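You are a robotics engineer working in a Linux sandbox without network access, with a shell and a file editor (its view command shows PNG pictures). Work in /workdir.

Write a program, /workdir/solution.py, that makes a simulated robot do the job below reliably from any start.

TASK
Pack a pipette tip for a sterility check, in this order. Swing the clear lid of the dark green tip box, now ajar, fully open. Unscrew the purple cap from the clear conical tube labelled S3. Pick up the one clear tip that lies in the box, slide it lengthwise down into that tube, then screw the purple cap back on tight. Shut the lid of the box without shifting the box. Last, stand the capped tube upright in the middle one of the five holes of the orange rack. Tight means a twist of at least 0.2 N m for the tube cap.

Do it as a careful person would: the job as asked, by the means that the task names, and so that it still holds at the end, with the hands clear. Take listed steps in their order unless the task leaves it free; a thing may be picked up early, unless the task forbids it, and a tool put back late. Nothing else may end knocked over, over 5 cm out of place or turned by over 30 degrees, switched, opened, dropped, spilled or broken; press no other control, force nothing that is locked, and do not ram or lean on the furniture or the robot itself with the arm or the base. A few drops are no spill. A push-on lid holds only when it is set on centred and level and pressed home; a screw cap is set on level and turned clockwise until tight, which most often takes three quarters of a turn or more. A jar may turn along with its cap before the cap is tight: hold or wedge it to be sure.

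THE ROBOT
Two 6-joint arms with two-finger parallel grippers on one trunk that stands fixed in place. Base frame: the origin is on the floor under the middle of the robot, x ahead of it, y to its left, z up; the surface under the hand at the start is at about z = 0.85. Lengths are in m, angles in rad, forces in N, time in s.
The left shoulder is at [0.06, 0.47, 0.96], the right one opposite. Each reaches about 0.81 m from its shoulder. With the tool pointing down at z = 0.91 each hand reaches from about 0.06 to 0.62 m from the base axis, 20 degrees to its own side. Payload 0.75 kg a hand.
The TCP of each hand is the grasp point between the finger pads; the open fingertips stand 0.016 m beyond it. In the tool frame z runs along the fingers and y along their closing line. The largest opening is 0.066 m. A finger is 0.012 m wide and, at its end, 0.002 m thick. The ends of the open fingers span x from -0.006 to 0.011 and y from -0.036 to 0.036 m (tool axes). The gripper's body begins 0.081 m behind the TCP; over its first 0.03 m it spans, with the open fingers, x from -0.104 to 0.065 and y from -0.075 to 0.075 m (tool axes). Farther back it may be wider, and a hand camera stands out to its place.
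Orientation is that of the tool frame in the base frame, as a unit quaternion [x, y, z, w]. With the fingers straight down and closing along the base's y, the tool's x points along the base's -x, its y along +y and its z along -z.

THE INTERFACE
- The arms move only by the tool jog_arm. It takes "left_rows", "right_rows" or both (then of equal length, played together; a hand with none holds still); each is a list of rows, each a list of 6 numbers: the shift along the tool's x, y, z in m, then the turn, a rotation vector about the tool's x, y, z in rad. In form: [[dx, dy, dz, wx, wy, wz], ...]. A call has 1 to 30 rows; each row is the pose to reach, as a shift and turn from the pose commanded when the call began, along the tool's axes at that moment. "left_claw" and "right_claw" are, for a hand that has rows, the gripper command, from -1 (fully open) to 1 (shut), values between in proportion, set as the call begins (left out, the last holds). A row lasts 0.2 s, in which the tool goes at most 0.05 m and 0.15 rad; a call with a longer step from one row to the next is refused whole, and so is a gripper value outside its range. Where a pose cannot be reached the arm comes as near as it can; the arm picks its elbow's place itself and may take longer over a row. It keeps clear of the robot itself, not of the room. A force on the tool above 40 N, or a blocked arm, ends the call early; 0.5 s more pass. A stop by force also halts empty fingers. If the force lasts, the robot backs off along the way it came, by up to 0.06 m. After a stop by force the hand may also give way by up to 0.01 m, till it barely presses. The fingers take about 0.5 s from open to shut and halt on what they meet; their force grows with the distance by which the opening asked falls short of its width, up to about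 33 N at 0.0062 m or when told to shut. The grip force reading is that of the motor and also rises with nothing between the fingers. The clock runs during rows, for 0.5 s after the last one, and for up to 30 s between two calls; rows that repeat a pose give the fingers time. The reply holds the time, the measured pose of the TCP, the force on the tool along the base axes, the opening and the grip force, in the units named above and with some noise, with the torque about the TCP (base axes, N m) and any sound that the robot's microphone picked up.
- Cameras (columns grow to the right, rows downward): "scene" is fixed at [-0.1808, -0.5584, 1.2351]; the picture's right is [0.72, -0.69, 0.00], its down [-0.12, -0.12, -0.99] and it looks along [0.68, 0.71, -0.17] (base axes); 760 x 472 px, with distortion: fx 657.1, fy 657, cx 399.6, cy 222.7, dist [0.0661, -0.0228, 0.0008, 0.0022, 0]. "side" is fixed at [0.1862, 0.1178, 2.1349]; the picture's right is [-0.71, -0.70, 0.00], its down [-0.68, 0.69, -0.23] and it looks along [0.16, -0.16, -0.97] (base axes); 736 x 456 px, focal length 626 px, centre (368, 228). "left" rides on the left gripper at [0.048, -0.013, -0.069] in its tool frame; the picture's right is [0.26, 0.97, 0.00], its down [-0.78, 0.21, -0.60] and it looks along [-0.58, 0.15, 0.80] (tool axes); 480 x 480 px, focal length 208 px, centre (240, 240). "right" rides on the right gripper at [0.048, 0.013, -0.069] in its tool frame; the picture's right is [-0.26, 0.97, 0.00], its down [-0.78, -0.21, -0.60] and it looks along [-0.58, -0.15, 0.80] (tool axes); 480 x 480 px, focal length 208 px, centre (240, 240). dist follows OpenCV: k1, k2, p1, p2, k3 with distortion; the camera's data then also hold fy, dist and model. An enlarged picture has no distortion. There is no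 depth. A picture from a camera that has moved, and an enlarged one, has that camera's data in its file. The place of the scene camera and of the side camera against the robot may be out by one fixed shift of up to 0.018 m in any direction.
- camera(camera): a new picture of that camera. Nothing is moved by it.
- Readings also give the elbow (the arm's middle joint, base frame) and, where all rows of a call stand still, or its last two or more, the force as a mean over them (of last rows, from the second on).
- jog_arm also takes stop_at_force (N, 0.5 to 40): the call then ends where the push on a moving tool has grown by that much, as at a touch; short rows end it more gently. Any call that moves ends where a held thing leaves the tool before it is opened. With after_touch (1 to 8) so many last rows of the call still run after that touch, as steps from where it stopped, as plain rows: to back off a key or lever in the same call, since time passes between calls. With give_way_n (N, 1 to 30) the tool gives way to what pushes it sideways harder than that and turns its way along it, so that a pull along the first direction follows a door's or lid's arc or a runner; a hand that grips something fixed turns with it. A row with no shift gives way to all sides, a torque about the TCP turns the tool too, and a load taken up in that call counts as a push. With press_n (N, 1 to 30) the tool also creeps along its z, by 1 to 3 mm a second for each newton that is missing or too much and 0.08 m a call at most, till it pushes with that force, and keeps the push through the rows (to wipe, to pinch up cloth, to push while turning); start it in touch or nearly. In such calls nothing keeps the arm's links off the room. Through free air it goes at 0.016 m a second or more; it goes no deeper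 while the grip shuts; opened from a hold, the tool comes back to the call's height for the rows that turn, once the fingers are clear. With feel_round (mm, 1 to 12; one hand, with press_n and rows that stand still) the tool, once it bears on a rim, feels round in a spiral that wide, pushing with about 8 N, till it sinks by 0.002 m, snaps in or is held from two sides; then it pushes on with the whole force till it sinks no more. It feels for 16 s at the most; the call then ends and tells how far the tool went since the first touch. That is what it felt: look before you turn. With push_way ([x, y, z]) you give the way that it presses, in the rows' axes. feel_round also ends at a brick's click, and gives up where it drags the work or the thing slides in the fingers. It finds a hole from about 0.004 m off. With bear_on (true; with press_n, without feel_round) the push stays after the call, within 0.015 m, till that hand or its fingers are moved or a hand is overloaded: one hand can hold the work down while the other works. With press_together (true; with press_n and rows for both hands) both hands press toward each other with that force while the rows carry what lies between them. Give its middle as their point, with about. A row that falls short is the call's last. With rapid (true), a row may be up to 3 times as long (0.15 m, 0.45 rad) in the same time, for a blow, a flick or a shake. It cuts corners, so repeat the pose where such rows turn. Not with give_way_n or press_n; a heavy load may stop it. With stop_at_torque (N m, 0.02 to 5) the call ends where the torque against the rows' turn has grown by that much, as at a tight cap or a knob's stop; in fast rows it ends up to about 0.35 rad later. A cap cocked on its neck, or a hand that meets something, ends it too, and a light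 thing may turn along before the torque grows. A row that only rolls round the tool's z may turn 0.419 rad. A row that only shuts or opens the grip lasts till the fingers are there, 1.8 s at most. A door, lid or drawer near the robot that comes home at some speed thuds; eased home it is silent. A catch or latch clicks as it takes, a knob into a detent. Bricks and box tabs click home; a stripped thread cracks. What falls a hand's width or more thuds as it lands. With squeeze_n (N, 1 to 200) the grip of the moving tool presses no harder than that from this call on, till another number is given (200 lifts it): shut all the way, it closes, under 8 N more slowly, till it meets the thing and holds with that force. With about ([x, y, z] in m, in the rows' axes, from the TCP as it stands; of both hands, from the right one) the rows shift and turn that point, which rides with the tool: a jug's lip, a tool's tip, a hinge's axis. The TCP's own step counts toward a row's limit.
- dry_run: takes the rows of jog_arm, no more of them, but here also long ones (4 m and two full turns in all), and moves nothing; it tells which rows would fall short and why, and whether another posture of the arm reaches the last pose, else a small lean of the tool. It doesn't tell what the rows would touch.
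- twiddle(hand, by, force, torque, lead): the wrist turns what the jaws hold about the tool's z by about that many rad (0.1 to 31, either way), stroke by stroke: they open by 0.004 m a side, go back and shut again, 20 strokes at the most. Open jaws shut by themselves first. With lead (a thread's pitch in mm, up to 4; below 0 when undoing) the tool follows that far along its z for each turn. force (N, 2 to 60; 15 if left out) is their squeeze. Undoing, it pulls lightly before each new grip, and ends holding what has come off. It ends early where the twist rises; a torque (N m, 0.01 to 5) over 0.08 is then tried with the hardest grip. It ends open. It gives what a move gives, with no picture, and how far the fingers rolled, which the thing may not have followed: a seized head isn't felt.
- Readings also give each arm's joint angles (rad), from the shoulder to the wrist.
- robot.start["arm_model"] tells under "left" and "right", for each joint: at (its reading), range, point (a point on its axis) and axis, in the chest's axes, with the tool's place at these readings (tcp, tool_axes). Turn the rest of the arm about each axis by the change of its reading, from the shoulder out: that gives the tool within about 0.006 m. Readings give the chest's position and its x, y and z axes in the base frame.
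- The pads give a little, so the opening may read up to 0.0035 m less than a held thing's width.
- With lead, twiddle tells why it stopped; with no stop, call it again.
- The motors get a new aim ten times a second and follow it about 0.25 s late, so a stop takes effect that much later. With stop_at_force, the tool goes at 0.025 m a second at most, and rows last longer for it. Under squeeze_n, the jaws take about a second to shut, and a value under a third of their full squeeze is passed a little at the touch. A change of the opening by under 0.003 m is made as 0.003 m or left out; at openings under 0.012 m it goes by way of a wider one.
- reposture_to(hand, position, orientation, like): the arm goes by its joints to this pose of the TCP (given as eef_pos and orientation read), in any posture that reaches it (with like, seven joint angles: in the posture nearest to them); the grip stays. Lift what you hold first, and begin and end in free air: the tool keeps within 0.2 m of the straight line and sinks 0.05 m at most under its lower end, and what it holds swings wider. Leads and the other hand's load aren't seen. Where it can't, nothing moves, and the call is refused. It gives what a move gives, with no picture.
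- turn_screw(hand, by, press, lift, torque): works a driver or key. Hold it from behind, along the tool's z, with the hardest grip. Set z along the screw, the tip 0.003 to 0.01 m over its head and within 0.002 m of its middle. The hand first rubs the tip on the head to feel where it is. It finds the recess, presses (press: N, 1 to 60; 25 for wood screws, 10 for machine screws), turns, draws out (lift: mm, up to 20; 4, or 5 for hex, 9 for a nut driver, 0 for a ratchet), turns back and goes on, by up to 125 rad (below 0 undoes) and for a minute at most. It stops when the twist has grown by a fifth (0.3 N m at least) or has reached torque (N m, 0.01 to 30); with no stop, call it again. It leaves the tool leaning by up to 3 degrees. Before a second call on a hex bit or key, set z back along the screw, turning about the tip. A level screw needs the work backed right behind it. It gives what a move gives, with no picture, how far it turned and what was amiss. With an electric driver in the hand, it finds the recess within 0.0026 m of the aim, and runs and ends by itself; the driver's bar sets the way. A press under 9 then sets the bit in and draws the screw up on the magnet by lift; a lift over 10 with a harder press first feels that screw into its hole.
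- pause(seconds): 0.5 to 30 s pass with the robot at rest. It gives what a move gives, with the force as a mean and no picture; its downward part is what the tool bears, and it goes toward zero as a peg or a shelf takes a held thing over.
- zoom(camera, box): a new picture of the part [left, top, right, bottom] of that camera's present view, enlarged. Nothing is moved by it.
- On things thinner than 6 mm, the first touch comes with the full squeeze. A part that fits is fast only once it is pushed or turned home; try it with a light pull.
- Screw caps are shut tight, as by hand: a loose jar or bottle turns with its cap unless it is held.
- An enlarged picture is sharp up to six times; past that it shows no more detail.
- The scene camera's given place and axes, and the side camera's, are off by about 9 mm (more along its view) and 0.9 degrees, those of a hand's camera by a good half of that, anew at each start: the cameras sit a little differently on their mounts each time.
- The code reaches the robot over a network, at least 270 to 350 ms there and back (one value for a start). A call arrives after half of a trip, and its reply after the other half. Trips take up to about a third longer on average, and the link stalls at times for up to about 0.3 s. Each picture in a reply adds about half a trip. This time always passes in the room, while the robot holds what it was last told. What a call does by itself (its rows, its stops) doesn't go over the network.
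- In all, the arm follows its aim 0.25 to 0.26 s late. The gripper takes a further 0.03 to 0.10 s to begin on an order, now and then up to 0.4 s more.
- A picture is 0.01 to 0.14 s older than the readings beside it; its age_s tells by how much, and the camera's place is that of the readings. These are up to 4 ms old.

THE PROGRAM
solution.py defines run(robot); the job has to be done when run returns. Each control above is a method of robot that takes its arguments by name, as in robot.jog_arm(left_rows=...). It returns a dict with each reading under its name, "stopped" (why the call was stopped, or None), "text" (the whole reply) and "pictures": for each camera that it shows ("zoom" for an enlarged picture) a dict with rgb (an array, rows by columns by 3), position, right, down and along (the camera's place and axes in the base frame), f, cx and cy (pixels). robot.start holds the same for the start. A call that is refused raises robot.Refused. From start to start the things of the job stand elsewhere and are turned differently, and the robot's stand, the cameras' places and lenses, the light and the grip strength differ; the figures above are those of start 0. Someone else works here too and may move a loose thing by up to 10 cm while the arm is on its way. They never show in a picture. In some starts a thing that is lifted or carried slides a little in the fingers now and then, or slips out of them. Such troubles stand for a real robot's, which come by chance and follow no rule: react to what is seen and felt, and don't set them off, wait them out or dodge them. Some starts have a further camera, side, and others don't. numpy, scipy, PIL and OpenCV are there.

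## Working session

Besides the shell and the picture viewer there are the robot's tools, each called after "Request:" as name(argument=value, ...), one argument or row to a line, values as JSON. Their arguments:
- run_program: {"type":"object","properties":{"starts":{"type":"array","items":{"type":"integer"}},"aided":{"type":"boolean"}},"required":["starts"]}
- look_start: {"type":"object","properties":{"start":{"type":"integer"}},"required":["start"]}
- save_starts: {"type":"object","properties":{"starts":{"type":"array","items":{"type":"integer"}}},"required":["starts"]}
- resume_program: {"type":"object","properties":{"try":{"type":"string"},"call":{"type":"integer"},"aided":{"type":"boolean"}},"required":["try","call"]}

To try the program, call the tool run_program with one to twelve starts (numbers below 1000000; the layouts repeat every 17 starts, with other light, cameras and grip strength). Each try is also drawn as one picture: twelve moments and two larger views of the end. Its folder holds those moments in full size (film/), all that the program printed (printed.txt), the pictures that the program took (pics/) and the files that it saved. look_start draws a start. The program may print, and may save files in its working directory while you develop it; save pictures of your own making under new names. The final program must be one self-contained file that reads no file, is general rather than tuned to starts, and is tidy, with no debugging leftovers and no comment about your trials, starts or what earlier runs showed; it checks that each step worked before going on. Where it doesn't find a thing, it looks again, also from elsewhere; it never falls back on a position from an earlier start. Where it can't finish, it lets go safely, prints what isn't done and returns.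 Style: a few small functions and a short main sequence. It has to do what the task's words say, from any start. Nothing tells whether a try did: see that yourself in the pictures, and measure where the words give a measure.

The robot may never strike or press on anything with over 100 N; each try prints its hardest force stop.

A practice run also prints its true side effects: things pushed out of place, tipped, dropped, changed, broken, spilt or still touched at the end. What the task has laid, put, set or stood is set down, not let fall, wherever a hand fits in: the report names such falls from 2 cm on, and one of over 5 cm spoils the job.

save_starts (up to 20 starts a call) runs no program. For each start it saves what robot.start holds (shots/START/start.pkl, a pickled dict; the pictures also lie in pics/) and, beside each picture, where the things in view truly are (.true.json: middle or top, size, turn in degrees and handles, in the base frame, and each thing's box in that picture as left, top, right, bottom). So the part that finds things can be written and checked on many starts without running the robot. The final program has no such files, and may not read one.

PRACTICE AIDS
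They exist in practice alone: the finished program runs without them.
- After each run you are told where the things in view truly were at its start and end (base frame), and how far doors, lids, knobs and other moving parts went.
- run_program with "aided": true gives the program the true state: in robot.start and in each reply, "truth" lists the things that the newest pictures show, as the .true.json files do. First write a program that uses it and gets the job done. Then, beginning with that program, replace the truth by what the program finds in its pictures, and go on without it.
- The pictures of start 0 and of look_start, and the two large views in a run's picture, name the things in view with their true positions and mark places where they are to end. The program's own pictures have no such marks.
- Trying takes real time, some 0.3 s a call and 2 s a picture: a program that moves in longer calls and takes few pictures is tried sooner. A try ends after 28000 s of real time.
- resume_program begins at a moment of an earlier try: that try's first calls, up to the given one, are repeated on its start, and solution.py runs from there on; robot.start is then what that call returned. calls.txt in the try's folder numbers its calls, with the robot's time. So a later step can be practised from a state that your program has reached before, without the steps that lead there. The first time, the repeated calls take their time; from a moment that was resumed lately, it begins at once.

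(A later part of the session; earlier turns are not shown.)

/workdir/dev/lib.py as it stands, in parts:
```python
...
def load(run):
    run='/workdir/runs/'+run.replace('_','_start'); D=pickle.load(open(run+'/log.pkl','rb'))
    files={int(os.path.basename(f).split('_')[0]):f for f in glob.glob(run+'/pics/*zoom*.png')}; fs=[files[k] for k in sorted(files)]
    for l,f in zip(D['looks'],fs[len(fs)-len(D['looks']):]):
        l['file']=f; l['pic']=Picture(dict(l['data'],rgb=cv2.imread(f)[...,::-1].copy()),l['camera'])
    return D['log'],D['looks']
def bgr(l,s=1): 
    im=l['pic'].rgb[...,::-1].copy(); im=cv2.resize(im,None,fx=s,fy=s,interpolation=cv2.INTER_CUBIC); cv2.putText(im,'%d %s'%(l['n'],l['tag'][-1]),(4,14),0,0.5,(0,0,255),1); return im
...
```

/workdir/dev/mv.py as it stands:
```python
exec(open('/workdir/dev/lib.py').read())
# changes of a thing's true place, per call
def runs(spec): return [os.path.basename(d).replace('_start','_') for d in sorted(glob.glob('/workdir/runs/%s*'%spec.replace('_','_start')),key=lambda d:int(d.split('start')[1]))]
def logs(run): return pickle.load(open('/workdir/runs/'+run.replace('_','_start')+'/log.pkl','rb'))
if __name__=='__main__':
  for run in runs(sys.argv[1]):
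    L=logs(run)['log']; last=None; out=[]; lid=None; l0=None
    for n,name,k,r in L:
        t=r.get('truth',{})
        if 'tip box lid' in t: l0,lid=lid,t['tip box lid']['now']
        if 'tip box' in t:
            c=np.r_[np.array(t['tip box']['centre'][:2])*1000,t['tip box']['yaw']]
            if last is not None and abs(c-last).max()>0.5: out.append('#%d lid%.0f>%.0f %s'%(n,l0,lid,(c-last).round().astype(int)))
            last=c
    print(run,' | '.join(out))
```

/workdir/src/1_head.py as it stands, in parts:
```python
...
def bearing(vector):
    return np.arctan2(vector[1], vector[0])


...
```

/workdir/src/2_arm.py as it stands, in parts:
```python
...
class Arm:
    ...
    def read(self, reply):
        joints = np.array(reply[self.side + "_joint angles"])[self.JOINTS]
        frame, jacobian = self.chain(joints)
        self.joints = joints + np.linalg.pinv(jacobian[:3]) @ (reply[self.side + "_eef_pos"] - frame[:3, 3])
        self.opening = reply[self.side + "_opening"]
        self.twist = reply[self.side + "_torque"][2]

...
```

Request:
run_program(
  starts=[402,450,451,452,454,455,457,458,460,462],
  aided=true,
)

```text
start 402: the program ran to its end; ended at 795 s after 447 calls; force stops 0; side effects: none; picture: runs/026_start402/film.png
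truly, at the start (base frame, m): tip box lid middle [0.437, -0.15, 0.972], turned to 29.8 degrees (shut 0.0, open 115.0); sample tube middle [0.331, 0.051, 0.906], turned 32.0 degrees; fresh pipette tip middle [0.399, -0.194, 0.943], turned 8.0 degrees; tube rack hole 3 top [0.463, 0.11, 0.854], turned -90.0 degrees; tube cap middle [0.331, 0.051, 0.96], turned 32.0 degrees; tip box middle [0.42, -0.15, 0.895], turned -90.0 degrees; tube rack middle [0.463, 0.11, 0.877], turned -90.0 degrees; sample pot cap middle [0.569, -0.096, 0.901], turned -90.0 degrees; glass vial middle [0.62, 0.086, 0.943], turned -99.0 degrees; glass vial middle [0.62, 0.102, 0.943], turned -86.0 degrees; glass vial middle [0.62, 0.07, 0.943], turned -62.0 degrees; glass vial middle [0.62, 0.118, 0.943], turned -73.0 degrees; glass vial middle [0.62, 0.054, 0.943], turned -75.0 degrees; glass vial middle [0.62, 0.135, 0.943], turned -110.0 degrees; glass vial middle [0.62, 0.037, 0.943], turned -88.0 degrees; glass vial middle [0.62, 0.021, 0.943], turned -101.0 degrees
truly, at the end (base frame, m): tip box lid middle [0.421, -0.152, 0.95], turned to -0.0 degrees (shut 0.0, open 115.0); sample tube middle [0.463, 0.109, 0.91], turned 29.0 degrees; fresh pipette tip middle [0.467, 0.11, 0.904], turned 41.0 degrees; tube rack hole 3 top [0.463, 0.11, 0.854], turned -90.0 degrees; pipette plunger middle [0.59, -0.45, 1.096], slid to -0.0 (shut 0.0, open 0.014); hand pipette middle [0.59, -0.45, 0.985], turned -90.0 degrees; tip box middle [0.421, -0.152, 0.895], turned -91.0 degrees; tube cap middle [0.463, 0.109, 0.964], turned 146.0 degrees; pipette stand middle [0.59, -0.45, 0.959], turned -90.0 degrees
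truly, parts that move: tip box lid turns from 0 (shut) to 115 (open) degrees: 29.8 at the start, -0 to 115 on the way, -0 at the end; pipette plunger slides from 0 (shut) to 14 (open) mm: -0 at the start, -0 to -0 on the way, -0 at the end
box again [-0.4 -0.2 -0. ]
=79 [box [ 83. -27.   0.]] =110 [cap [54. 63.  0.]] hold_tube: the cap isn't where it was
=154 =213 swing 1.0 =254 [cap [-51. -56.   0.]] screw_cap_on: the cap isn't where it was
[slip 2]   #287 heard: thud
screw_cap_on: the right hand hasn't got the cap
poke [ 0.5  0.1 -0.3] shift [ 2.6 -3. ] poke [ 0.2 -0.4 -4.5] tight 11 [0.06 0.06 0.29 0.4 ]
=343 =351 [box [  4. -67.   0.]] =393 [cap [-46. -29.   0.]] rack [0.93 0.08] [219.6 159.7   2.1]
[rack [14. 10.  0.]] stand_tube_in_rack: the cap isn't where it was
rack [0.97 0.08] [173.9 124.7   2.7]
depth 0 [-0.3  0.3 -9.2]
rack [0.85 0.09] [-0.6  0.5  1. ]
=443

start 450: the program ran to its end; ended at 735 s after 438 calls; force stops 0; side effects: none; picture: runs/026_start450/film.png
truly, at the start (base frame, m): tip box lid middle [0.437, -0.15, 0.972], turned to 29.8 degrees (shut 0.0, open 115.0); sample tube middle [0.37, 0.057, 0.906], turned -26.0 degrees; fresh pipette tip middle [0.399, -0.194, 0.943], turned 8.0 degrees; tube rack hole 3 top [0.463, 0.11, 0.854], turned -90.0 degrees; tube cap middle [0.37, 0.057, 0.96], turned -26.0 degrees; tip box middle [0.42, -0.15, 0.895], turned -90.0 degrees; tube rack middle [0.463, 0.11, 0.877], turned -90.0 degrees; sample pot cap middle [0.569, -0.096, 0.901], turned -90.0 degrees; pipette plunger middle [0.59, -0.45, 1.096], slid to -0.0 (shut 0.0, open 0.014); glass vial middle [0.62, 0.086, 0.943], turned -99.0 degrees; glass vial middle [0.62, 0.07, 0.943], turned -62.0 degrees;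 glass vial middle [0.62, 0.102, 0.943], turned -86.0 degrees; glass vial middle [0.62, 0.054, 0.943], turned -75.0 degrees; glass vial middle [0.62, 0.118, 0.943], turned -73.0 degrees; glass vial middle [0.62, 0.037, 0.943], turned -88.0 degrees; glass vial middle [0.62, 0.135, 0.943], turned -110.0 degrees
truly, at the end (base frame, m): tip box lid middle [0.512, -0.15, 0.963], turned to 115.0 degrees (shut 0.0, open 115.0); sample tube middle [0.289, -0.017, 0.906], turned -38.0 degrees; fresh pipette tip middle [0.287, -0.019, 0.9], turned 36.0 degrees; tube rack hole 3 top [0.463, 0.11, 0.854], turned -90.0 degrees; tube cap middle [0.296, -0.252, 0.856], turned -27.0 degrees; pipette plunger middle [0.59, -0.45, 1.096], slid to -0.0 (shut 0.0, open 0.014); hand pipette middle [0.59, -0.45, 0.985], turned -90.0 degrees; tip box middle [0.42, -0.15, 0.895], turned -90.0 degrees; pipette stand middle [0.59, -0.45, 0.959], turned -90.0 degrees
truly, parts that move: tip box lid turns from 0 (shut) to 115 (open) degrees: 29.8 at the start, 29.8 to 115 on the way, 115 at the end; pipette plunger slides from 0 (shut) to 14 (open) mm: -0 at the start, -0 to -0 on the way, -0 at the end; tip drawer slides from 0 (shut) to 380 (open) mm: 0 at the start, 0 to 0 on the way, 0 at the end
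box again [-0.1  0.2  0.5]
=70 [box [34. 32.  0.]] =104 [cap [-23.  81.   0.]] hold_tube: the cap isn't where it was
=149 =207 swing 0.0 =248 [cap [-27.  65.   0.]] screw_cap_on: the cap isn't where it was
[slip 2]   #268 heard: thud
screw_cap_on: the right hand hasn't got the cap
screw_cap_on: the cap isn't where it was
poke [ 0.4  0.8 -0.8] shift [ 3.  -5.4] poke [-0.4  0.3  0.1] shift [0.2 0.2] poke [ 0.9  0.4 -0.4] shift [-1. -1.] poke [ 0.2 -0.2 -0.3] shift [-0.6  0.6] poke [-0.   0.6 -0.3] shift [ 0.2 -1. ] poke [ 0.1  0.1 -0.3] shift [0.2 0.2] poke [-0.1  0.2 -0.2] shift [-0.2 -0.2] poke [ 0.2 -0.2 -0.2] shift [-0.6  0.2] poke [-0.3  0.2 -0.4] shift [0.6 0.2] screw_cap_on: the cap doesn't go onto the tube
poke [ 0.5  1.1 -0.4] shift [ 1.4 -6.2] poke [-0.3 -0.   0.2] shift [0.6 0.6] poke [-0.1  0.6 -0.3] shift [ 0.2 -0.2] poke [-0.5  0.7 -0.2] shift [ 0.6 -1.4] poke [ 0.3  0.4 -0.1] shift [-0.6 -0.2] poke [-0.6  0.3 -0.2] shift [ 1.4 -0.2] poke [ 0.7  0.7 -0.1] shift [-1.  -0.2] poke [-0.   0.3 -0.1] shift [-1. -1.] poke [ 0.   0.5 -0.2] shift [1.  0.2] screw_cap_on: the cap doesn't go onto the tube
GAVE UP screw_cap_on

start 451: the program ran to its end; ended at 850 s after 480 calls; force stops 0; side effects: none; picture: runs/026_start451/film.png
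truly, at the start (base frame, m): tip box lid middle [0.437, -0.15, 0.972], turned to 29.8 degrees (shut 0.0, open 115.0); sample tube middle [0.327, -0.05, 0.906], turned -64.0 degrees; fresh pipette tip middle [0.399, -0.194, 0.943], turned 8.0 degrees; tube rack hole 3 top [0.463, 0.11, 0.854], turned -90.0 degrees; tube cap middle [0.327, -0.05, 0.96], turned -64.0 degrees; tip box middle [0.42, -0.15, 0.895], turned -90.0 degrees; pipette plunger middle [0.59, -0.45, 1.096], slid to -0.0 (shut 0.0, open 0.014); hand pipette middle [0.59, -0.45, 0.985], turned -90.0 degrees; dispensing stand middle [0.41, 0.725, 0.98], turned -90.0 degrees; sample pot cap middle [0.569, -0.096, 0.901], turned -90.0 degrees; pipette stand middle [0.59, -0.45, 0.959], turned -90.0 degrees; sample pot middle [0.569, -0.096, 0.877], turned -90.0 degrees
truly, at the end (base frame, m): tip box lid middle [0.419, -0.15, 0.95], turned to -0.0 degrees (shut 0.0, open 115.0); sample tube middle [0.463, 0.109, 0.91], turned -76.0 degrees; fresh pipette tip middle [0.465, 0.114, 0.904], turned 47.0 degrees; tube rack hole 3 top [0.463, 0.11, 0.854], turned -90.0 degrees; pipette plunger middle [0.59, -0.45, 1.096], slid to -0.0 (shut 0.0, open 0.014); hand pipette middle [0.59, -0.45, 0.985], turned -90.0 degrees; tube cap middle [0.463, 0.109, 0.964], turned 40.0 degrees; tip box middle [0.42, -0.15, 0.895], turned -90.0 degrees; pipette stand middle [0.59, -0.45, 0.959], turned -90.0 degrees; tube rack middle [0.463, 0.11, 0.877], turned -90.0 degrees
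truly, parts that move: tip box lid turns from 0 (shut) to 115 (open) degrees: 29.8 at the start, -0 to 115 on the way, -0 at the end; pipette plunger slides from 0 (shut) to 14 (open) mm: -0 at the start, -0 to -0 on the way, -0 at the end; tip drawer slides from 0 (shut) to 380 (open) mm: 0 at the start, 0 to 0 on the way, 0 at the end
box again [-0.  -0.1  0.3]
=66 [box [12. 43.  0.]] =100 [cap [33. 55.  0.]] hold_tube: the cap isn't where it was
[slip 0] hold_tube: something is in the way of the left hand
=186 =244 swing 0.0 =287 [cap [ 43. -23.   0.]] screw_cap_on: the cap isn't where it was
poke [ 0.3 -0.6 -1.2] shift [ 1.4 -3. ] poke [0.5 1.3 0. ] shift [ 0.2 -1. ] poke [-0.2 -0.9 -4.3] tight 11 [ 0.07 -0.02  0.29  0.42]
=353 =361 [box [38. 22.  0.]] =417 [cap [ 27. -32.   0.]] rack [0.99 0.1 ] [142.8 197.4   3.5]
[rack [-17.  16.   0.]] stand_tube_in_rack: the cap isn't where it was
rack [0.98 0.08] [170.4 162.2   4.4]
depth 1 [-1.   0.6 -8.9]
rack [0.87 0.1 ] [-0.5  1.1  0.8]
=476

start 452: the program ran to its end; ended at 756 s after 436 calls; force stops 0; side effects: none; picture: runs/026_start452/film.png
truly, at the start (base frame, m): tip box lid middle [0.437, -0.15, 0.972], turned to 29.8 degrees (shut 0.0, open 115.0); sample tube middle [0.36, 0.036, 0.906], turned 13.0 degrees; fresh pipette tip middle [0.399, -0.194, 0.943], turned 8.0 degrees; tube rack hole 3 top [0.463, 0.11, 0.854], turned -90.0 degrees; tube cap middle [0.36, 0.036, 0.96], turned 13.0 degrees; tip box middle [0.42, -0.15, 0.895], turned -90.0 degrees; tube rack middle [0.463, 0.11, 0.877], turned -90.0 degrees; pipette plunger middle [0.59, -0.45, 1.096], slid to -0.0 (shut 0.0, open 0.014); glass vial middle [0.62, 0.07, 0.943], turned -62.0 degrees; glass vial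 middle [0.62, 0.086, 0.943], turned -99.0 degrees; glass vial middle [0.62, 0.053, 0.943], turned -75.0 degrees; glass vial middle [0.62, 0.102, 0.943], turned -86.0 degrees; sample pot cap middle [0.569, -0.096, 0.901], turned -90.0 degrees; glass vial middle [0.62, 0.037, 0.943], turned -88.0 degrees; glass vial middle [0.62, 0.118, 0.943], turned -73.0 degrees; glass vial middle [0.62, 0.021, 0.943], turned -101.0 degrees
truly, at the end (base frame, m): tip box lid middle [0.419, -0.149, 0.95], turned to -0.0 degrees (shut 0.0, open 115.0); sample tube middle [0.464, 0.11, 0.91], turned -36.0 degrees; fresh pipette tip middle [0.468, 0.112, 0.904], turned 6.0 degrees; tube rack hole 3 top [0.463, 0.11, 0.854], turned -90.0 degrees; pipette plunger middle [0.59, -0.45, 1.096], slid to -0.0 (shut 0.0, open 0.014); hand pipette middle [0.59, -0.45, 0.985], turned -90.0 degrees; tip box middle [0.42, -0.149, 0.895], turned -91.0 degrees; tube cap middle [0.464, 0.11, 0.964], turned 20.0 degrees; pipette stand middle [0.59, -0.45, 0.959], turned -90.0 degrees
truly, parts that move: tip box lid turns from 0 (shut) to 115 (open) degrees: 29.8 at the start, -0 to 115 on the way, -0 at the end; pipette plunger slides from 0 (shut) to 14 (open) mm: -0 at the start, -0 to -0 on the way, -0 at the end
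box again [0.  0.2 0.1]
=70 [box [59. 24.  0.]] =109 [cap [-74.  -2.   0.]] hold_tube: the cap isn't where it was
=156 =217 swing -2.5 =258 [cap [ 2. 48.  0.]] screw_cap_on: the cap isn't where it was
poke [ 1.4  2.1 -1.5] shift [ 1. -7.] poke [ 1.1  0.1 -3.8] tight 14 [0.06 0.28 0.3  0.42]
=324 =332 [box [-25.  32.   0.]] =374 [cap [ 10. -80.   0.]] rack [0.93 0.09] [158.8 207.3   3.3]
[rack [-41.  23.   0.]] stand_tube_in_rack: the cap isn't where it was
rack [0.97 0.1 ] [176.4 115.1   4.7]
depth 1 [-0.5  1.1 -7.6]
rack [0.91 0.09] [-1.6 -0.4  0.5]
=432

start 454: the program ran to its end; ended at 842 s after 457 calls; force stops 0; side effects: tip box was pushed out of place; picture: runs/026_start454/film.png
truly, at the start (base frame, m): tip box lid middle [0.437, -0.15, 0.972], turned to 29.8 degrees (shut 0.0, open 115.0); sample tube middle [0.335, -0.016, 0.906], turned 95.0 degrees; fresh pipette tip middle [0.399, -0.194, 0.943], turned 8.0 degrees; tube rack hole 3 top [0.463, 0.11, 0.854], turned -90.0 degrees; tube cap middle [0.335, -0.016, 0.96], turned 95.0 degrees; tip box middle [0.42, -0.15, 0.895], turned -90.0 degrees; tube rack middle [0.463, 0.11, 0.877], turned -90.0 degrees; sample pot cap middle [0.569, -0.096, 0.901], turned -90.0 degrees; sample pot middle [0.569, -0.096, 0.877], turned -90.0 degrees; glass vial middle [0.62, 0.086, 0.943], turned -99.0 degrees; glass vial middle [0.62, 0.07, 0.943], turned -62.0 degrees; glass vial middle [0.62, 0.102, 0.943], turned -86.0 degrees; glass vial middle [0.62, 0.054, 0.943], turned -75.0 degrees; glass vial middle [0.62, 0.118, 0.943], turned -73.0 degrees; pipette plunger middle [0.59, -0.45, 1.096], slid to -0.0 (shut 0.0, open 0.014); glass vial middle [0.62, 0.037, 0.943], turned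 -88.0 degrees
truly, at the end (base frame, m): tip box lid middle [0.473, -0.152, 0.95], turned to -0.0 degrees (shut 0.0, open 115.0); sample tube middle [0.464, 0.109, 0.91], turned 107.0 degrees; fresh pipette tip middle [0.464, 0.107, 0.904], turned 35.0 degrees; tube rack hole 3 top [0.463, 0.11, 0.854], turned -90.0 degrees; pipette plunger middle [0.59, -0.45, 1.096], slid to -0.0 (shut 0.0, open 0.014); hand pipette middle [0.59, -0.45, 0.985], turned -90.0 degrees; tube cap middle [0.464, 0.109, 0.964], turned -145.0 degrees; tip box middle [0.474, -0.152, 0.895], turned -96.0 degrees; pipette stand middle [0.59, -0.45, 0.959], turned -90.0 degrees
truly, parts that move: tip box lid turns from 0 (shut) to 115 (open) degrees: 29.8 at the start, -0 to 115 on the way, -0 at the end; pipette plunger slides from 0 (shut) to 14 (open) mm: -0 at the start, -0 to -0 on the way, -0 at the end
box again [-0.1  0.1  0.4]
=62 [box [46.  7.  0.]] =108 [cap [-24.  59.   0.]] hold_tube: the cap isn't where it was
=150 =205 [slip 1] pack_tip: the right hand hasn't got the tip
swing -2.5 =274 [cap [-74. -35.   0.]] screw_cap_on: the cap isn't where it was
poke [ 0.7  0.3 -1. ] shift [ 1.8 -4.2] poke [ 0.9  0.4 -4.4] tight 11 [0.05 0.01 0.26 0.34]
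=334 =342 [box [73. 42.  0.]] =403 [cap [-29.  12.   0.]] rack [0.78 0.12] [162.9 140.5   2.3]
[rack [ -7. -26.   0.]] stand_tube_in_rack: the cap isn't where it was
rack [0.81 0.11] [135.  146.7   4.7]
depth 1 [-0.3  0.5 -8.2]
rack [0.65 0.13] [-2.1  1.2  0.3]
=453

start 455: the program ran to its end; ended at 723 s after 423 calls; force stops 0; side effects: none; picture: runs/026_start455/film.png
truly, at the start (base frame, m): tip box lid middle [0.437, -0.15, 0.972], turned to 29.8 degrees (shut 0.0, open 115.0); sample tube middle [0.291, 0.011, 0.906], turned -99.0 degrees; fresh pipette tip middle [0.399, -0.194, 0.943], turned 8.0 degrees; tube rack hole 3 top [0.463, 0.11, 0.854], turned -90.0 degrees; tip box middle [0.42, -0.15, 0.895], turned -90.0 degrees; tube cap middle [0.291, 0.011, 0.96], turned -99.0 degrees; pipette plunger middle [0.59, -0.45, 1.096], slid to -0.0 (shut 0.0, open 0.014); sample pot cap middle [0.569, -0.096, 0.901], turned -90.0 degrees; dispensing stand middle [0.41, 0.725, 0.98], turned -90.0 degrees; hand pipette middle [0.59, -0.45, 0.985], turned -90.0 degrees; sample pot middle [0.569, -0.096, 0.877], turned -90.0 degrees; glass vial middle [0.62, -0.011, 0.943], turned -77.0 degrees; glass vial middle [0.62, 0.005, 0.943], turned -64.0 degrees
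truly, at the end (base frame, m): tip box lid middle [0.42, -0.15, 0.95], turned to -0.0 degrees (shut 0.0, open 115.0); sample tube middle [0.462, 0.109, 0.91], turned -108.0 degrees; fresh pipette tip middle [0.461, 0.107, 0.904], turned 14.0 degrees; tube rack hole 3 top [0.463, 0.11, 0.854], turned -90.0 degrees; pipette plunger middle [0.59, -0.45, 1.096], slid to -0.0 (shut 0.0, open 0.014); hand pipette middle [0.59, -0.45, 0.985], turned -90.0 degrees; tip box middle [0.421, -0.15, 0.895], turned -90.0 degrees; tube cap middle [0.462, 0.109, 0.964], turned -8.0 degrees; pipette stand middle [0.59, -0.45, 0.959], turned -90.0 degrees
truly, parts that move: tip box lid turns from 0 (shut) to 115 (open) degrees: 29.8 at the start, -0 to 115 on the way, -0 at the end; pipette plunger slides from 0 (shut) to 14 (open) mm: -0 at the start, -0 to -0 on the way, -0 at the end
box again [-0.5  0.8  0.4]
=68 [box [87. -0.  0.]] =102 [cap [43. 29.  0.]] hold_tube: the cap isn't where it was
=145 =201 swing -4.0 =242 [cap [-2. 65.  0.]] screw_cap_on: the cap isn't where it was
poke [ 0.7 -0.5 -1.1] shift [ 1.8 -3. ] poke [-0.4 -0.4 -4.5] tight 12 [0.02 0.32 0.29 0.37]
=303 =311 [box [12. 37.  0.]] =368 [cap [-28.  52.   0.]] rack [0.8  0.09] [204.4  65.6   2.7]
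[rack [20. 14.  0.]] stand_tube_in_rack: the cap isn't where it was
rack [0.85 0.09] [176.  106.2   3.9]
depth 0 [ -0.4   0.7 -10.9]
rack [0.73 0.1 ] [-0.2  0.9  0.5]
=419

start 457: the program ran to its end; ended at 808 s after 459 calls; force stops 0; side effects: none; picture: runs/026_start457/film.png
truly, at the start (base frame, m): tip box lid middle [0.437, -0.2, 0.972], turned to 29.8 degrees (shut 0.0, open 115.0); sample tube middle [0.279, -0.025, 0.906], turned -41.0 degrees; fresh pipette tip middle [0.399, -0.244, 0.943], turned 8.0 degrees; tube rack hole 3 top [0.463, 0.06, 0.854], turned -90.0 degrees; tip box middle [0.42, -0.2, 0.895], turned -90.0 degrees; tube cap middle [0.279, -0.025, 0.96], turned -41.0 degrees; pipette plunger middle [0.59, -0.5, 1.096], slid to -0.0 (shut 0.0, open 0.014); dispensing stand middle [0.41, 0.675, 0.98], turned -90.0 degrees; hand pipette middle [0.59, -0.5, 0.985], turned -90.0 degrees; sample pot cap middle [0.569, -0.146, 0.901], turned -90.0 degrees; sample pot middle [0.569, -0.146, 0.877], turned -90.0 degrees; pipette stand middle [0.59, -0.5, 0.959], turned -90.0 degrees
truly, at the end (base frame, m): tip box lid middle [0.421, -0.2, 0.95], turned to -0.0 degrees (shut 0.0, open 115.0); sample tube middle [0.46, 0.062, 0.91], turned -42.0 degrees; fresh pipette tip middle [0.463, 0.061, 0.904], turned 43.0 degrees; tube rack hole 3 top [0.461, 0.062, 0.854], turned -90.0 degrees; pipette plunger middle [0.59, -0.5, 1.096], slid to -0.0 (shut 0.0, open 0.014); hand pipette middle [0.59, -0.5, 0.985], turned -90.0 degrees; tip box middle [0.422, -0.2, 0.895], turned -90.0 degrees; dispensing stand middle [0.41, 0.675, 0.98], turned -90.0 degrees; tube cap middle [0.46, 0.062, 0.964], turned 74.0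 degrees; pipette stand middle [0.59, -0.5, 0.959], turned -90.0 degrees
truly, parts that move: tip box lid turns from 0 (shut) to 115 (open) degrees: 29.8 at the start, -0 to 115 on the way, -0 at the end; pipette plunger slides from 0 (shut) to 14 (open) mm: -0 at the start, -0 to -0 on the way, -0 at the end; tip drawer slides from 0 (shut) to 380 (open) mm: 0 at the start, 0 to 0 on the way, 0 at the end
box again [ 0.1 -0.2  0.1]
=72 [box [-51. -30.   0.]] =92 [cap [ 74. -20.   0.]] hold_tube: the cap isn't where it was
=125 =179 swing 0.0 =220 [cap [ 27. -15.   0.]] screw_cap_on: the cap isn't where it was
poke [ 0.6  0.3 -1.7] shift [ 1.4 -4.2] poke [-0.2 -0.1 -4.4] tight 11 [0.05 0.07 0.28 0.41]
=279 =287 [box [54. 48.  0.]] =347 [cap [-13.  39.   0.]] rack [1.   0.12] [194.5  48.8   2.2]
[rack [-7. 38.  0.]] stand_tube_in_rack: the cap isn't where it was
rack [0.99 0.11] [183.1  85.7   4.7]
[slip 0] stand_tube_in_rack: something is in the way of the left hand
rack [1.   0.09] [180.9  87.3   4.3]
depth 2 [-0.4  0.5 -9.1]
rack [0.85 0.13] [-0.1  0.6  0.6]
=455

start 458: the program ran to its end; ended at 790 s after 439 calls; force stops 0; side effects: none; picture: runs/026_start458/film.png
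truly, at the start (base frame, m): tip box lid middle [0.437, -0.15, 0.972], turned to 29.8 degrees (shut 0.0, open 115.0); sample tube middle [0.356, -0.022, 0.906], turned 73.0 degrees; fresh pipette tip middle [0.399, -0.194, 0.943], turned 8.0 degrees; tube rack hole 3 top [0.463, 0.11, 0.854], turned -90.0 degrees; tube cap middle [0.356, -0.022, 0.96], turned 73.0 degrees; tip box middle [0.42, -0.15, 0.895], turned -90.0 degrees; sample pot cap middle [0.569, -0.096, 0.901], turned -90.0 degrees; dispensing stand middle [0.41, 0.725, 0.98], turned -90.0 degrees; pipette plunger middle [0.59, -0.45, 1.096], slid to -0.0 (shut 0.0, open 0.014); sample pot middle [0.569, -0.096, 0.877], turned -90.0 degrees; hand pipette middle [0.59, -0.45, 0.985], turned -90.0 degrees; glass vial middle [0.62, -0.011, 0.943], turned -77.0 degrees; glass vial middle [0.62, 0.005, 0.943], turned -64.0 degrees; tube rack middle [0.463, 0.11, 0.877], turned -90.0 degrees; glass vial middle [0.62, 0.021, 0.943], turned -101.0 degrees
truly, at the end (base frame, m): tip box lid middle [0.417, -0.149, 0.95], turned to -0.0 degrees (shut 0.0, open 115.0); sample tube middle [0.464, 0.108, 0.91], turned 45.0 degrees; fresh pipette tip middle [0.463, 0.112, 0.904], turned -128.0 degrees; tube rack hole 3 top [0.463, 0.11, 0.854], turned -90.0 degrees; pipette plunger middle [0.59, -0.45, 1.096], slid to -0.0 (shut 0.0, open 0.014); hand pipette middle [0.59, -0.45, 0.985], turned -90.0 degrees; tip box middle [0.418, -0.149, 0.895], turned -91.0 degrees; tube cap middle [0.464, 0.108, 0.964], turned 165.0 degrees; pipette stand middle [0.59, -0.45, 0.959], turned -90.0 degrees
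truly, parts that move: tip box lid turns from 0 (shut) to 115 (open) degrees: 29.8 at the start, -0 to 115 on the way, -0 at the end; pipette plunger slides from 0 (shut) to 14 (open) mm: -0 at the start, -0 to -0 on the way, -0 at the end; tip drawer slides from 0 (shut) to 380 (open) mm: 0 at the start, 0 to 0 on the way, 0 at the end
box again [-0.2  0.2  0.1]
=63 [box [-33. -54.   0.]] =86 [cap [ 67. -40.   0.]] hold_tube: the cap isn't where it was
=134 =189 [slip 1] pack_tip: the right hand hasn't got the tip
swing -2.5 =257 [cap [48. 20.  0.]] screw_cap_on: the cap isn't where it was
poke [ 1.1  0.5 -1.3] shift [ 2.2 -2.2] poke [-0.5 -0.3 -5.2] tight 12 [0.03 0.24 0.29 0.4 ]
=318 =326 [box [-40.  24.   0.]] =382 [cap [-78.  18.   0.]] rack [0.99 0.11] [256.  117.2   1.7]
[rack [ -5. -17.   0.]] stand_tube_in_rack: the cap isn't where it was
rack [1.   0.11] [177.5 121.7   2.5]
depth 1 [-0.  -0.8 -8.8]
rack [0.89 0.13] [-1.6  1.4  1.2]
=435

start 460: the program ran to its end; ended at 770 s after 439 calls; force stops 0; side effects: none; picture: runs/026_start460/film.png
truly, at the start (base frame, m): tip box lid middle [0.487, -0.15, 0.972], turned to 29.8 degrees (shut 0.0, open 115.0); sample tube middle [0.325, -0.061, 0.906], turned 28.0 degrees; fresh pipette tip middle [0.449, -0.194, 0.943], turned 8.0 degrees; tube rack hole 3 top [0.513, 0.11, 0.854], turned -90.0 degrees; tube cap middle [0.325, -0.061, 0.96], turned 28.0 degrees; tip box middle [0.47, -0.15, 0.895], turned -90.0 degrees; pipette plunger middle [0.64, -0.45, 1.096], slid to -0.0 (shut 0.0, open 0.014); hand pipette middle [0.64, -0.45, 0.985], turned -90.0 degrees; dispensing stand middle [0.46, 0.725, 0.98], turned -90.0 degrees; sample pot cap middle [0.619, -0.096, 0.901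], turned -90.0 degrees
truly, at the end (base frame, m): tip box lid middle [0.472, -0.15, 0.95], turned to -0.0 degrees (shut 0.0, open 115.0); sample tube middle [0.513, 0.109, 0.91], turned 39.0 degrees; fresh pipette tip middle [0.509, 0.11, 0.904], turned 39.0 degrees; tube rack hole 3 top [0.512, 0.11, 0.854], turned -90.0 degrees; pipette plunger middle [0.64, -0.45, 1.096], slid to -0.0 (shut 0.0, open 0.014); hand pipette middle [0.64, -0.45, 0.985], turned -90.0 degrees; tube cap middle [0.513, 0.109, 0.964], turned 151.0 degrees; tip box middle [0.473, -0.15, 0.895], turned -93.0 degrees
truly, parts that move: tip box lid turns from 0 (shut) to 115 (open) degrees: 29.8 at the start, -0 to 115 on the way, -0 at the end; pipette plunger slides from 0 (shut) to 14 (open) mm: -0 at the start, -0 to -0 on the way, -0 at the end; tip drawer slides from 0 (shut) to 380 (open) mm: 0 at the start, 0 to 0 on the way, 0 at the end
box again [ 0.1  0.3 -0.1]
=69 [box [ -1. -89.   0.]] =104 [cap [-39. -16.   0.]] hold_tube: the cap isn't where it was
=132 =192 swing -2.5 =234 [cap [-38.  21.   0.]] screw_cap_on: the cap isn't where it was
[slip 2]   #252 heard: thud
screw_cap_on: the right hand hasn't got the cap
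poke [ 0.1 -0.4 -1.8] shift [ 2.6 -3.4] poke [-0.  -0.1 -4.5] tight 11 [-0.02 -0.01  0.29  0.32]
=309 =317 [box [-15.  78.   0.]] =378 [cap [-25. -39.   0.]] rack [0.99 0.13] [214.7 213.    3. ]
[rack [-43. -18.   0.]] stand_tube_in_rack: the cap isn't where it was
rack [1.   0.12] [189.9 165.9   4.9]
depth 1 [-0.5  0.8 -9.7]
rack [0.9  0.11] [-1.2  2.   0.2]
=435

start 462: the program ran to its end; ended at 794 s after 462 calls; force stops 0; side effects: none; picture: runs/026_start462/film.png
truly, at the start (base frame, m): tip box lid middle [0.437, -0.2, 0.972], turned to 29.8 degrees (shut 0.0, open 115.0); sample tube middle [0.306, -0.045, 0.906], turned 123.0 degrees; fresh pipette tip middle [0.399, -0.244, 0.943], turned 8.0 degrees; tube rack hole 3 top [0.463, 0.06, 0.854], turned -90.0 degrees; tip box middle [0.42, -0.2, 0.895], turned -90.0 degrees; tube cap middle [0.306, -0.045, 0.96], turned 123.0 degrees; pipette plunger middle [0.59, -0.5, 1.096], slid to -0.0 (shut 0.0, open 0.014); dispensing stand middle [0.41, 0.675, 0.98], turned -90.0 degrees; hand pipette middle [0.59, -0.5, 0.985], turned -90.0 degrees; sample pot cap middle [0.569, -0.146, 0.901], turned -90.0 degrees; sample pot middle [0.569, -0.146, 0.877], turned -90.0 degrees; pipette stand middle [0.59, -0.5, 0.959], turned -90.0 degrees; glass vial middle [0.62, -0.061, 0.943], turned -77.0 degrees; carboy cap middle [0.704, 0.667, 1.034], turned -90.0 degrees
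truly, at the end (base frame, m): tip box lid middle [0.42, -0.201, 0.95], turned to -0.0 degrees (shut 0.0, open 115.0); sample tube middle [0.462, 0.06, 0.91], turned 149.0 degrees; fresh pipette tip middle [0.461, 0.059, 0.904], turned 62.0 degrees; tube rack hole 3 top [0.463, 0.06, 0.854], turned -90.0 degrees; pipette plunger middle [0.59, -0.5, 1.096], slid to -0.0 (shut 0.0, open 0.014); tip box middle [0.42, -0.201, 0.895], turned -90.0 degrees; hand pipette middle [0.59, -0.5, 0.985], turned -90.0 degrees; dispensing stand middle [0.41, 0.675, 0.98], turned -90.0 degrees; pipette stand middle [0.59, -0.5, 0.959], turned -90.0 degrees; tube cap middle [0.462, 0.06, 0.965], turned -86.0 degrees
truly, parts that move: tip box lid turns from 0 (shut) to 115 (open) degrees: 29.8 at the start, -0 to 115 on the way, -0 at the end; pipette plunger slides from 0 (shut) to 14 (open) mm: -0 at the start, -0 to -0 on the way, -0 at the end
box again [ 0.1 -0.5 -0.2]
=72 [box [-11.  64.   0.]] =95 [cap [-48. -67.   0.]] hold_tube: the cap isn't where it was
[slip 0] hold_tube: something is in the way of the left hand
=182 =238 swing 0.0 =279 [cap [-24. -66.   0.]] screw_cap_on: the cap isn't where it was
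poke [ 0.3  1.1 -1.9] shift [ 1.4 -6.2] poke [ 0.5  0.2 -4.5] tight 10 [0.06 0.03 0.02 0.32]
=352 =360 [box [-5. 31.  0.]] =405 [cap [ 28. -66.   0.]] rack [0.8  0.09] [141.5 171.6  -0.3]
[rack [ 2. 54.  0.]] stand_tube_in_rack: the cap isn't where it was
rack [0.86 0.11] [172.9 104.6   4.5]
depth 0 [-0.1 -0.1 -7.8]
rack [0.74 0.09] [-0.3 -0.1  0.5]
=458
```

```bash
cd /workdir && python3 dev/mv.py 026 | cut -c1-330; python3 - <<'E'
exec(open('/workdir/dev/mv.py').read().split("if __name__")[0])
L,looks=load('026_454'); ls=[l for l in looks if 62<l['n']<110]
for l in ls: print(l['n'],l['tag'][-2:],l['job']['box'][:3,3].round(3),np.degrees(bearing(l['job']['box'][:,0])).round(1))
ims=[bgr(l) for l in ls[:8]]
while len(ims)%4: ims.append(ims[0]*0)
cv2.imwrite('v/a.png',cv2.resize(np.vstack([np.hstack(ims[i:i+4]) for i in range(0,len(ims),4)]),None,fx=0.7,fy=0.7,interpolation=cv2.INTER_AREA))
E
```

```text
026_402 #360 lid115>115 [ 1 -2 -1]
026_450 #95 lid108>115 [1 0 0] | #96 lid115>115 [-1  0  0]
026_451 #90 lid30>107 [0 0 1] | #91 lid107>115 [1 0 0] | #92 lid115>115 [-1  0  0] | #389 lid115>62 [ 0  0 -1] | #393 lid62>63 [ 0 -1  0] | #407 lid63>-0 [0 1 0]
026_452 #99 lid30>104 [1 0 0] | #348 lid115>63 [ 0  0 -1] | #364 lid63>-0 [-1  1  0]
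026_454 #72 lid29>15 [42 -2 -6] | #73 lid15>14 [0 0 1] | #84 lid14>14 [ 3 -1 -1] | #85 lid14>80 [9 0 1] | #100 lid115>115 [0 1 0] | #377 lid115>62 [ 0  0 -1] | #381 lid62>63 [ 0 -1  0] | #395 lid-0>-0 [0 1 0]
026_455 #93 lid106>115 [2 0 0] | #94 lid115>115 [-1  0  0]
026_457 #83 lid107>115 [2 0 0] | #84 lid115>115 [-1  0  0] | #198 lid115>115 [1 0 1] | #321 lid115>62 [ 0  0 -1] | #325 lid62>63 [ 0 -1  0] | #337 lid63>-0 [0 1 0]
026_458 #77 lid107>115 [1 0 0] | #78 lid115>115 [-1  0  0] | #209 lid115>115 [1 0 0] | #356 lid115>64 [-3  0 -1] | #374 lid-0>-0 [0 1 0]
026_460 #95 lid107>115 [2 0 0] | #211 lid115>115 [0 1 0] | #343 lid115>115 [ 1 -2  0] | #344 lid115>115 [ 0  0 -1] | #345 lid115>115 [1 0 0] | #351 lid115>63 [-1  1 -2]
026_462 #85 lid30>106 [1 0 1] | #86 lid106>115 [ 0  0 -1] | #379 lid115>63 [-1  0  0] | #382 lid62>63 [ 0 -1  0]
65 ['open_lid', 'look_at_lid'] [ 0.467 -0.142  0.941] -8.1
78 ['open_lid', 'look_at_lid'] [ 0.422 -0.149  0.941] -0.2
92 ['open_lid', 'look_at_lid'] [ 0.464 -0.151  0.941] -5.7
105 ['open_lid', 'look_at_lid'] [ 0.475 -0.151  0.941] -5.4
```

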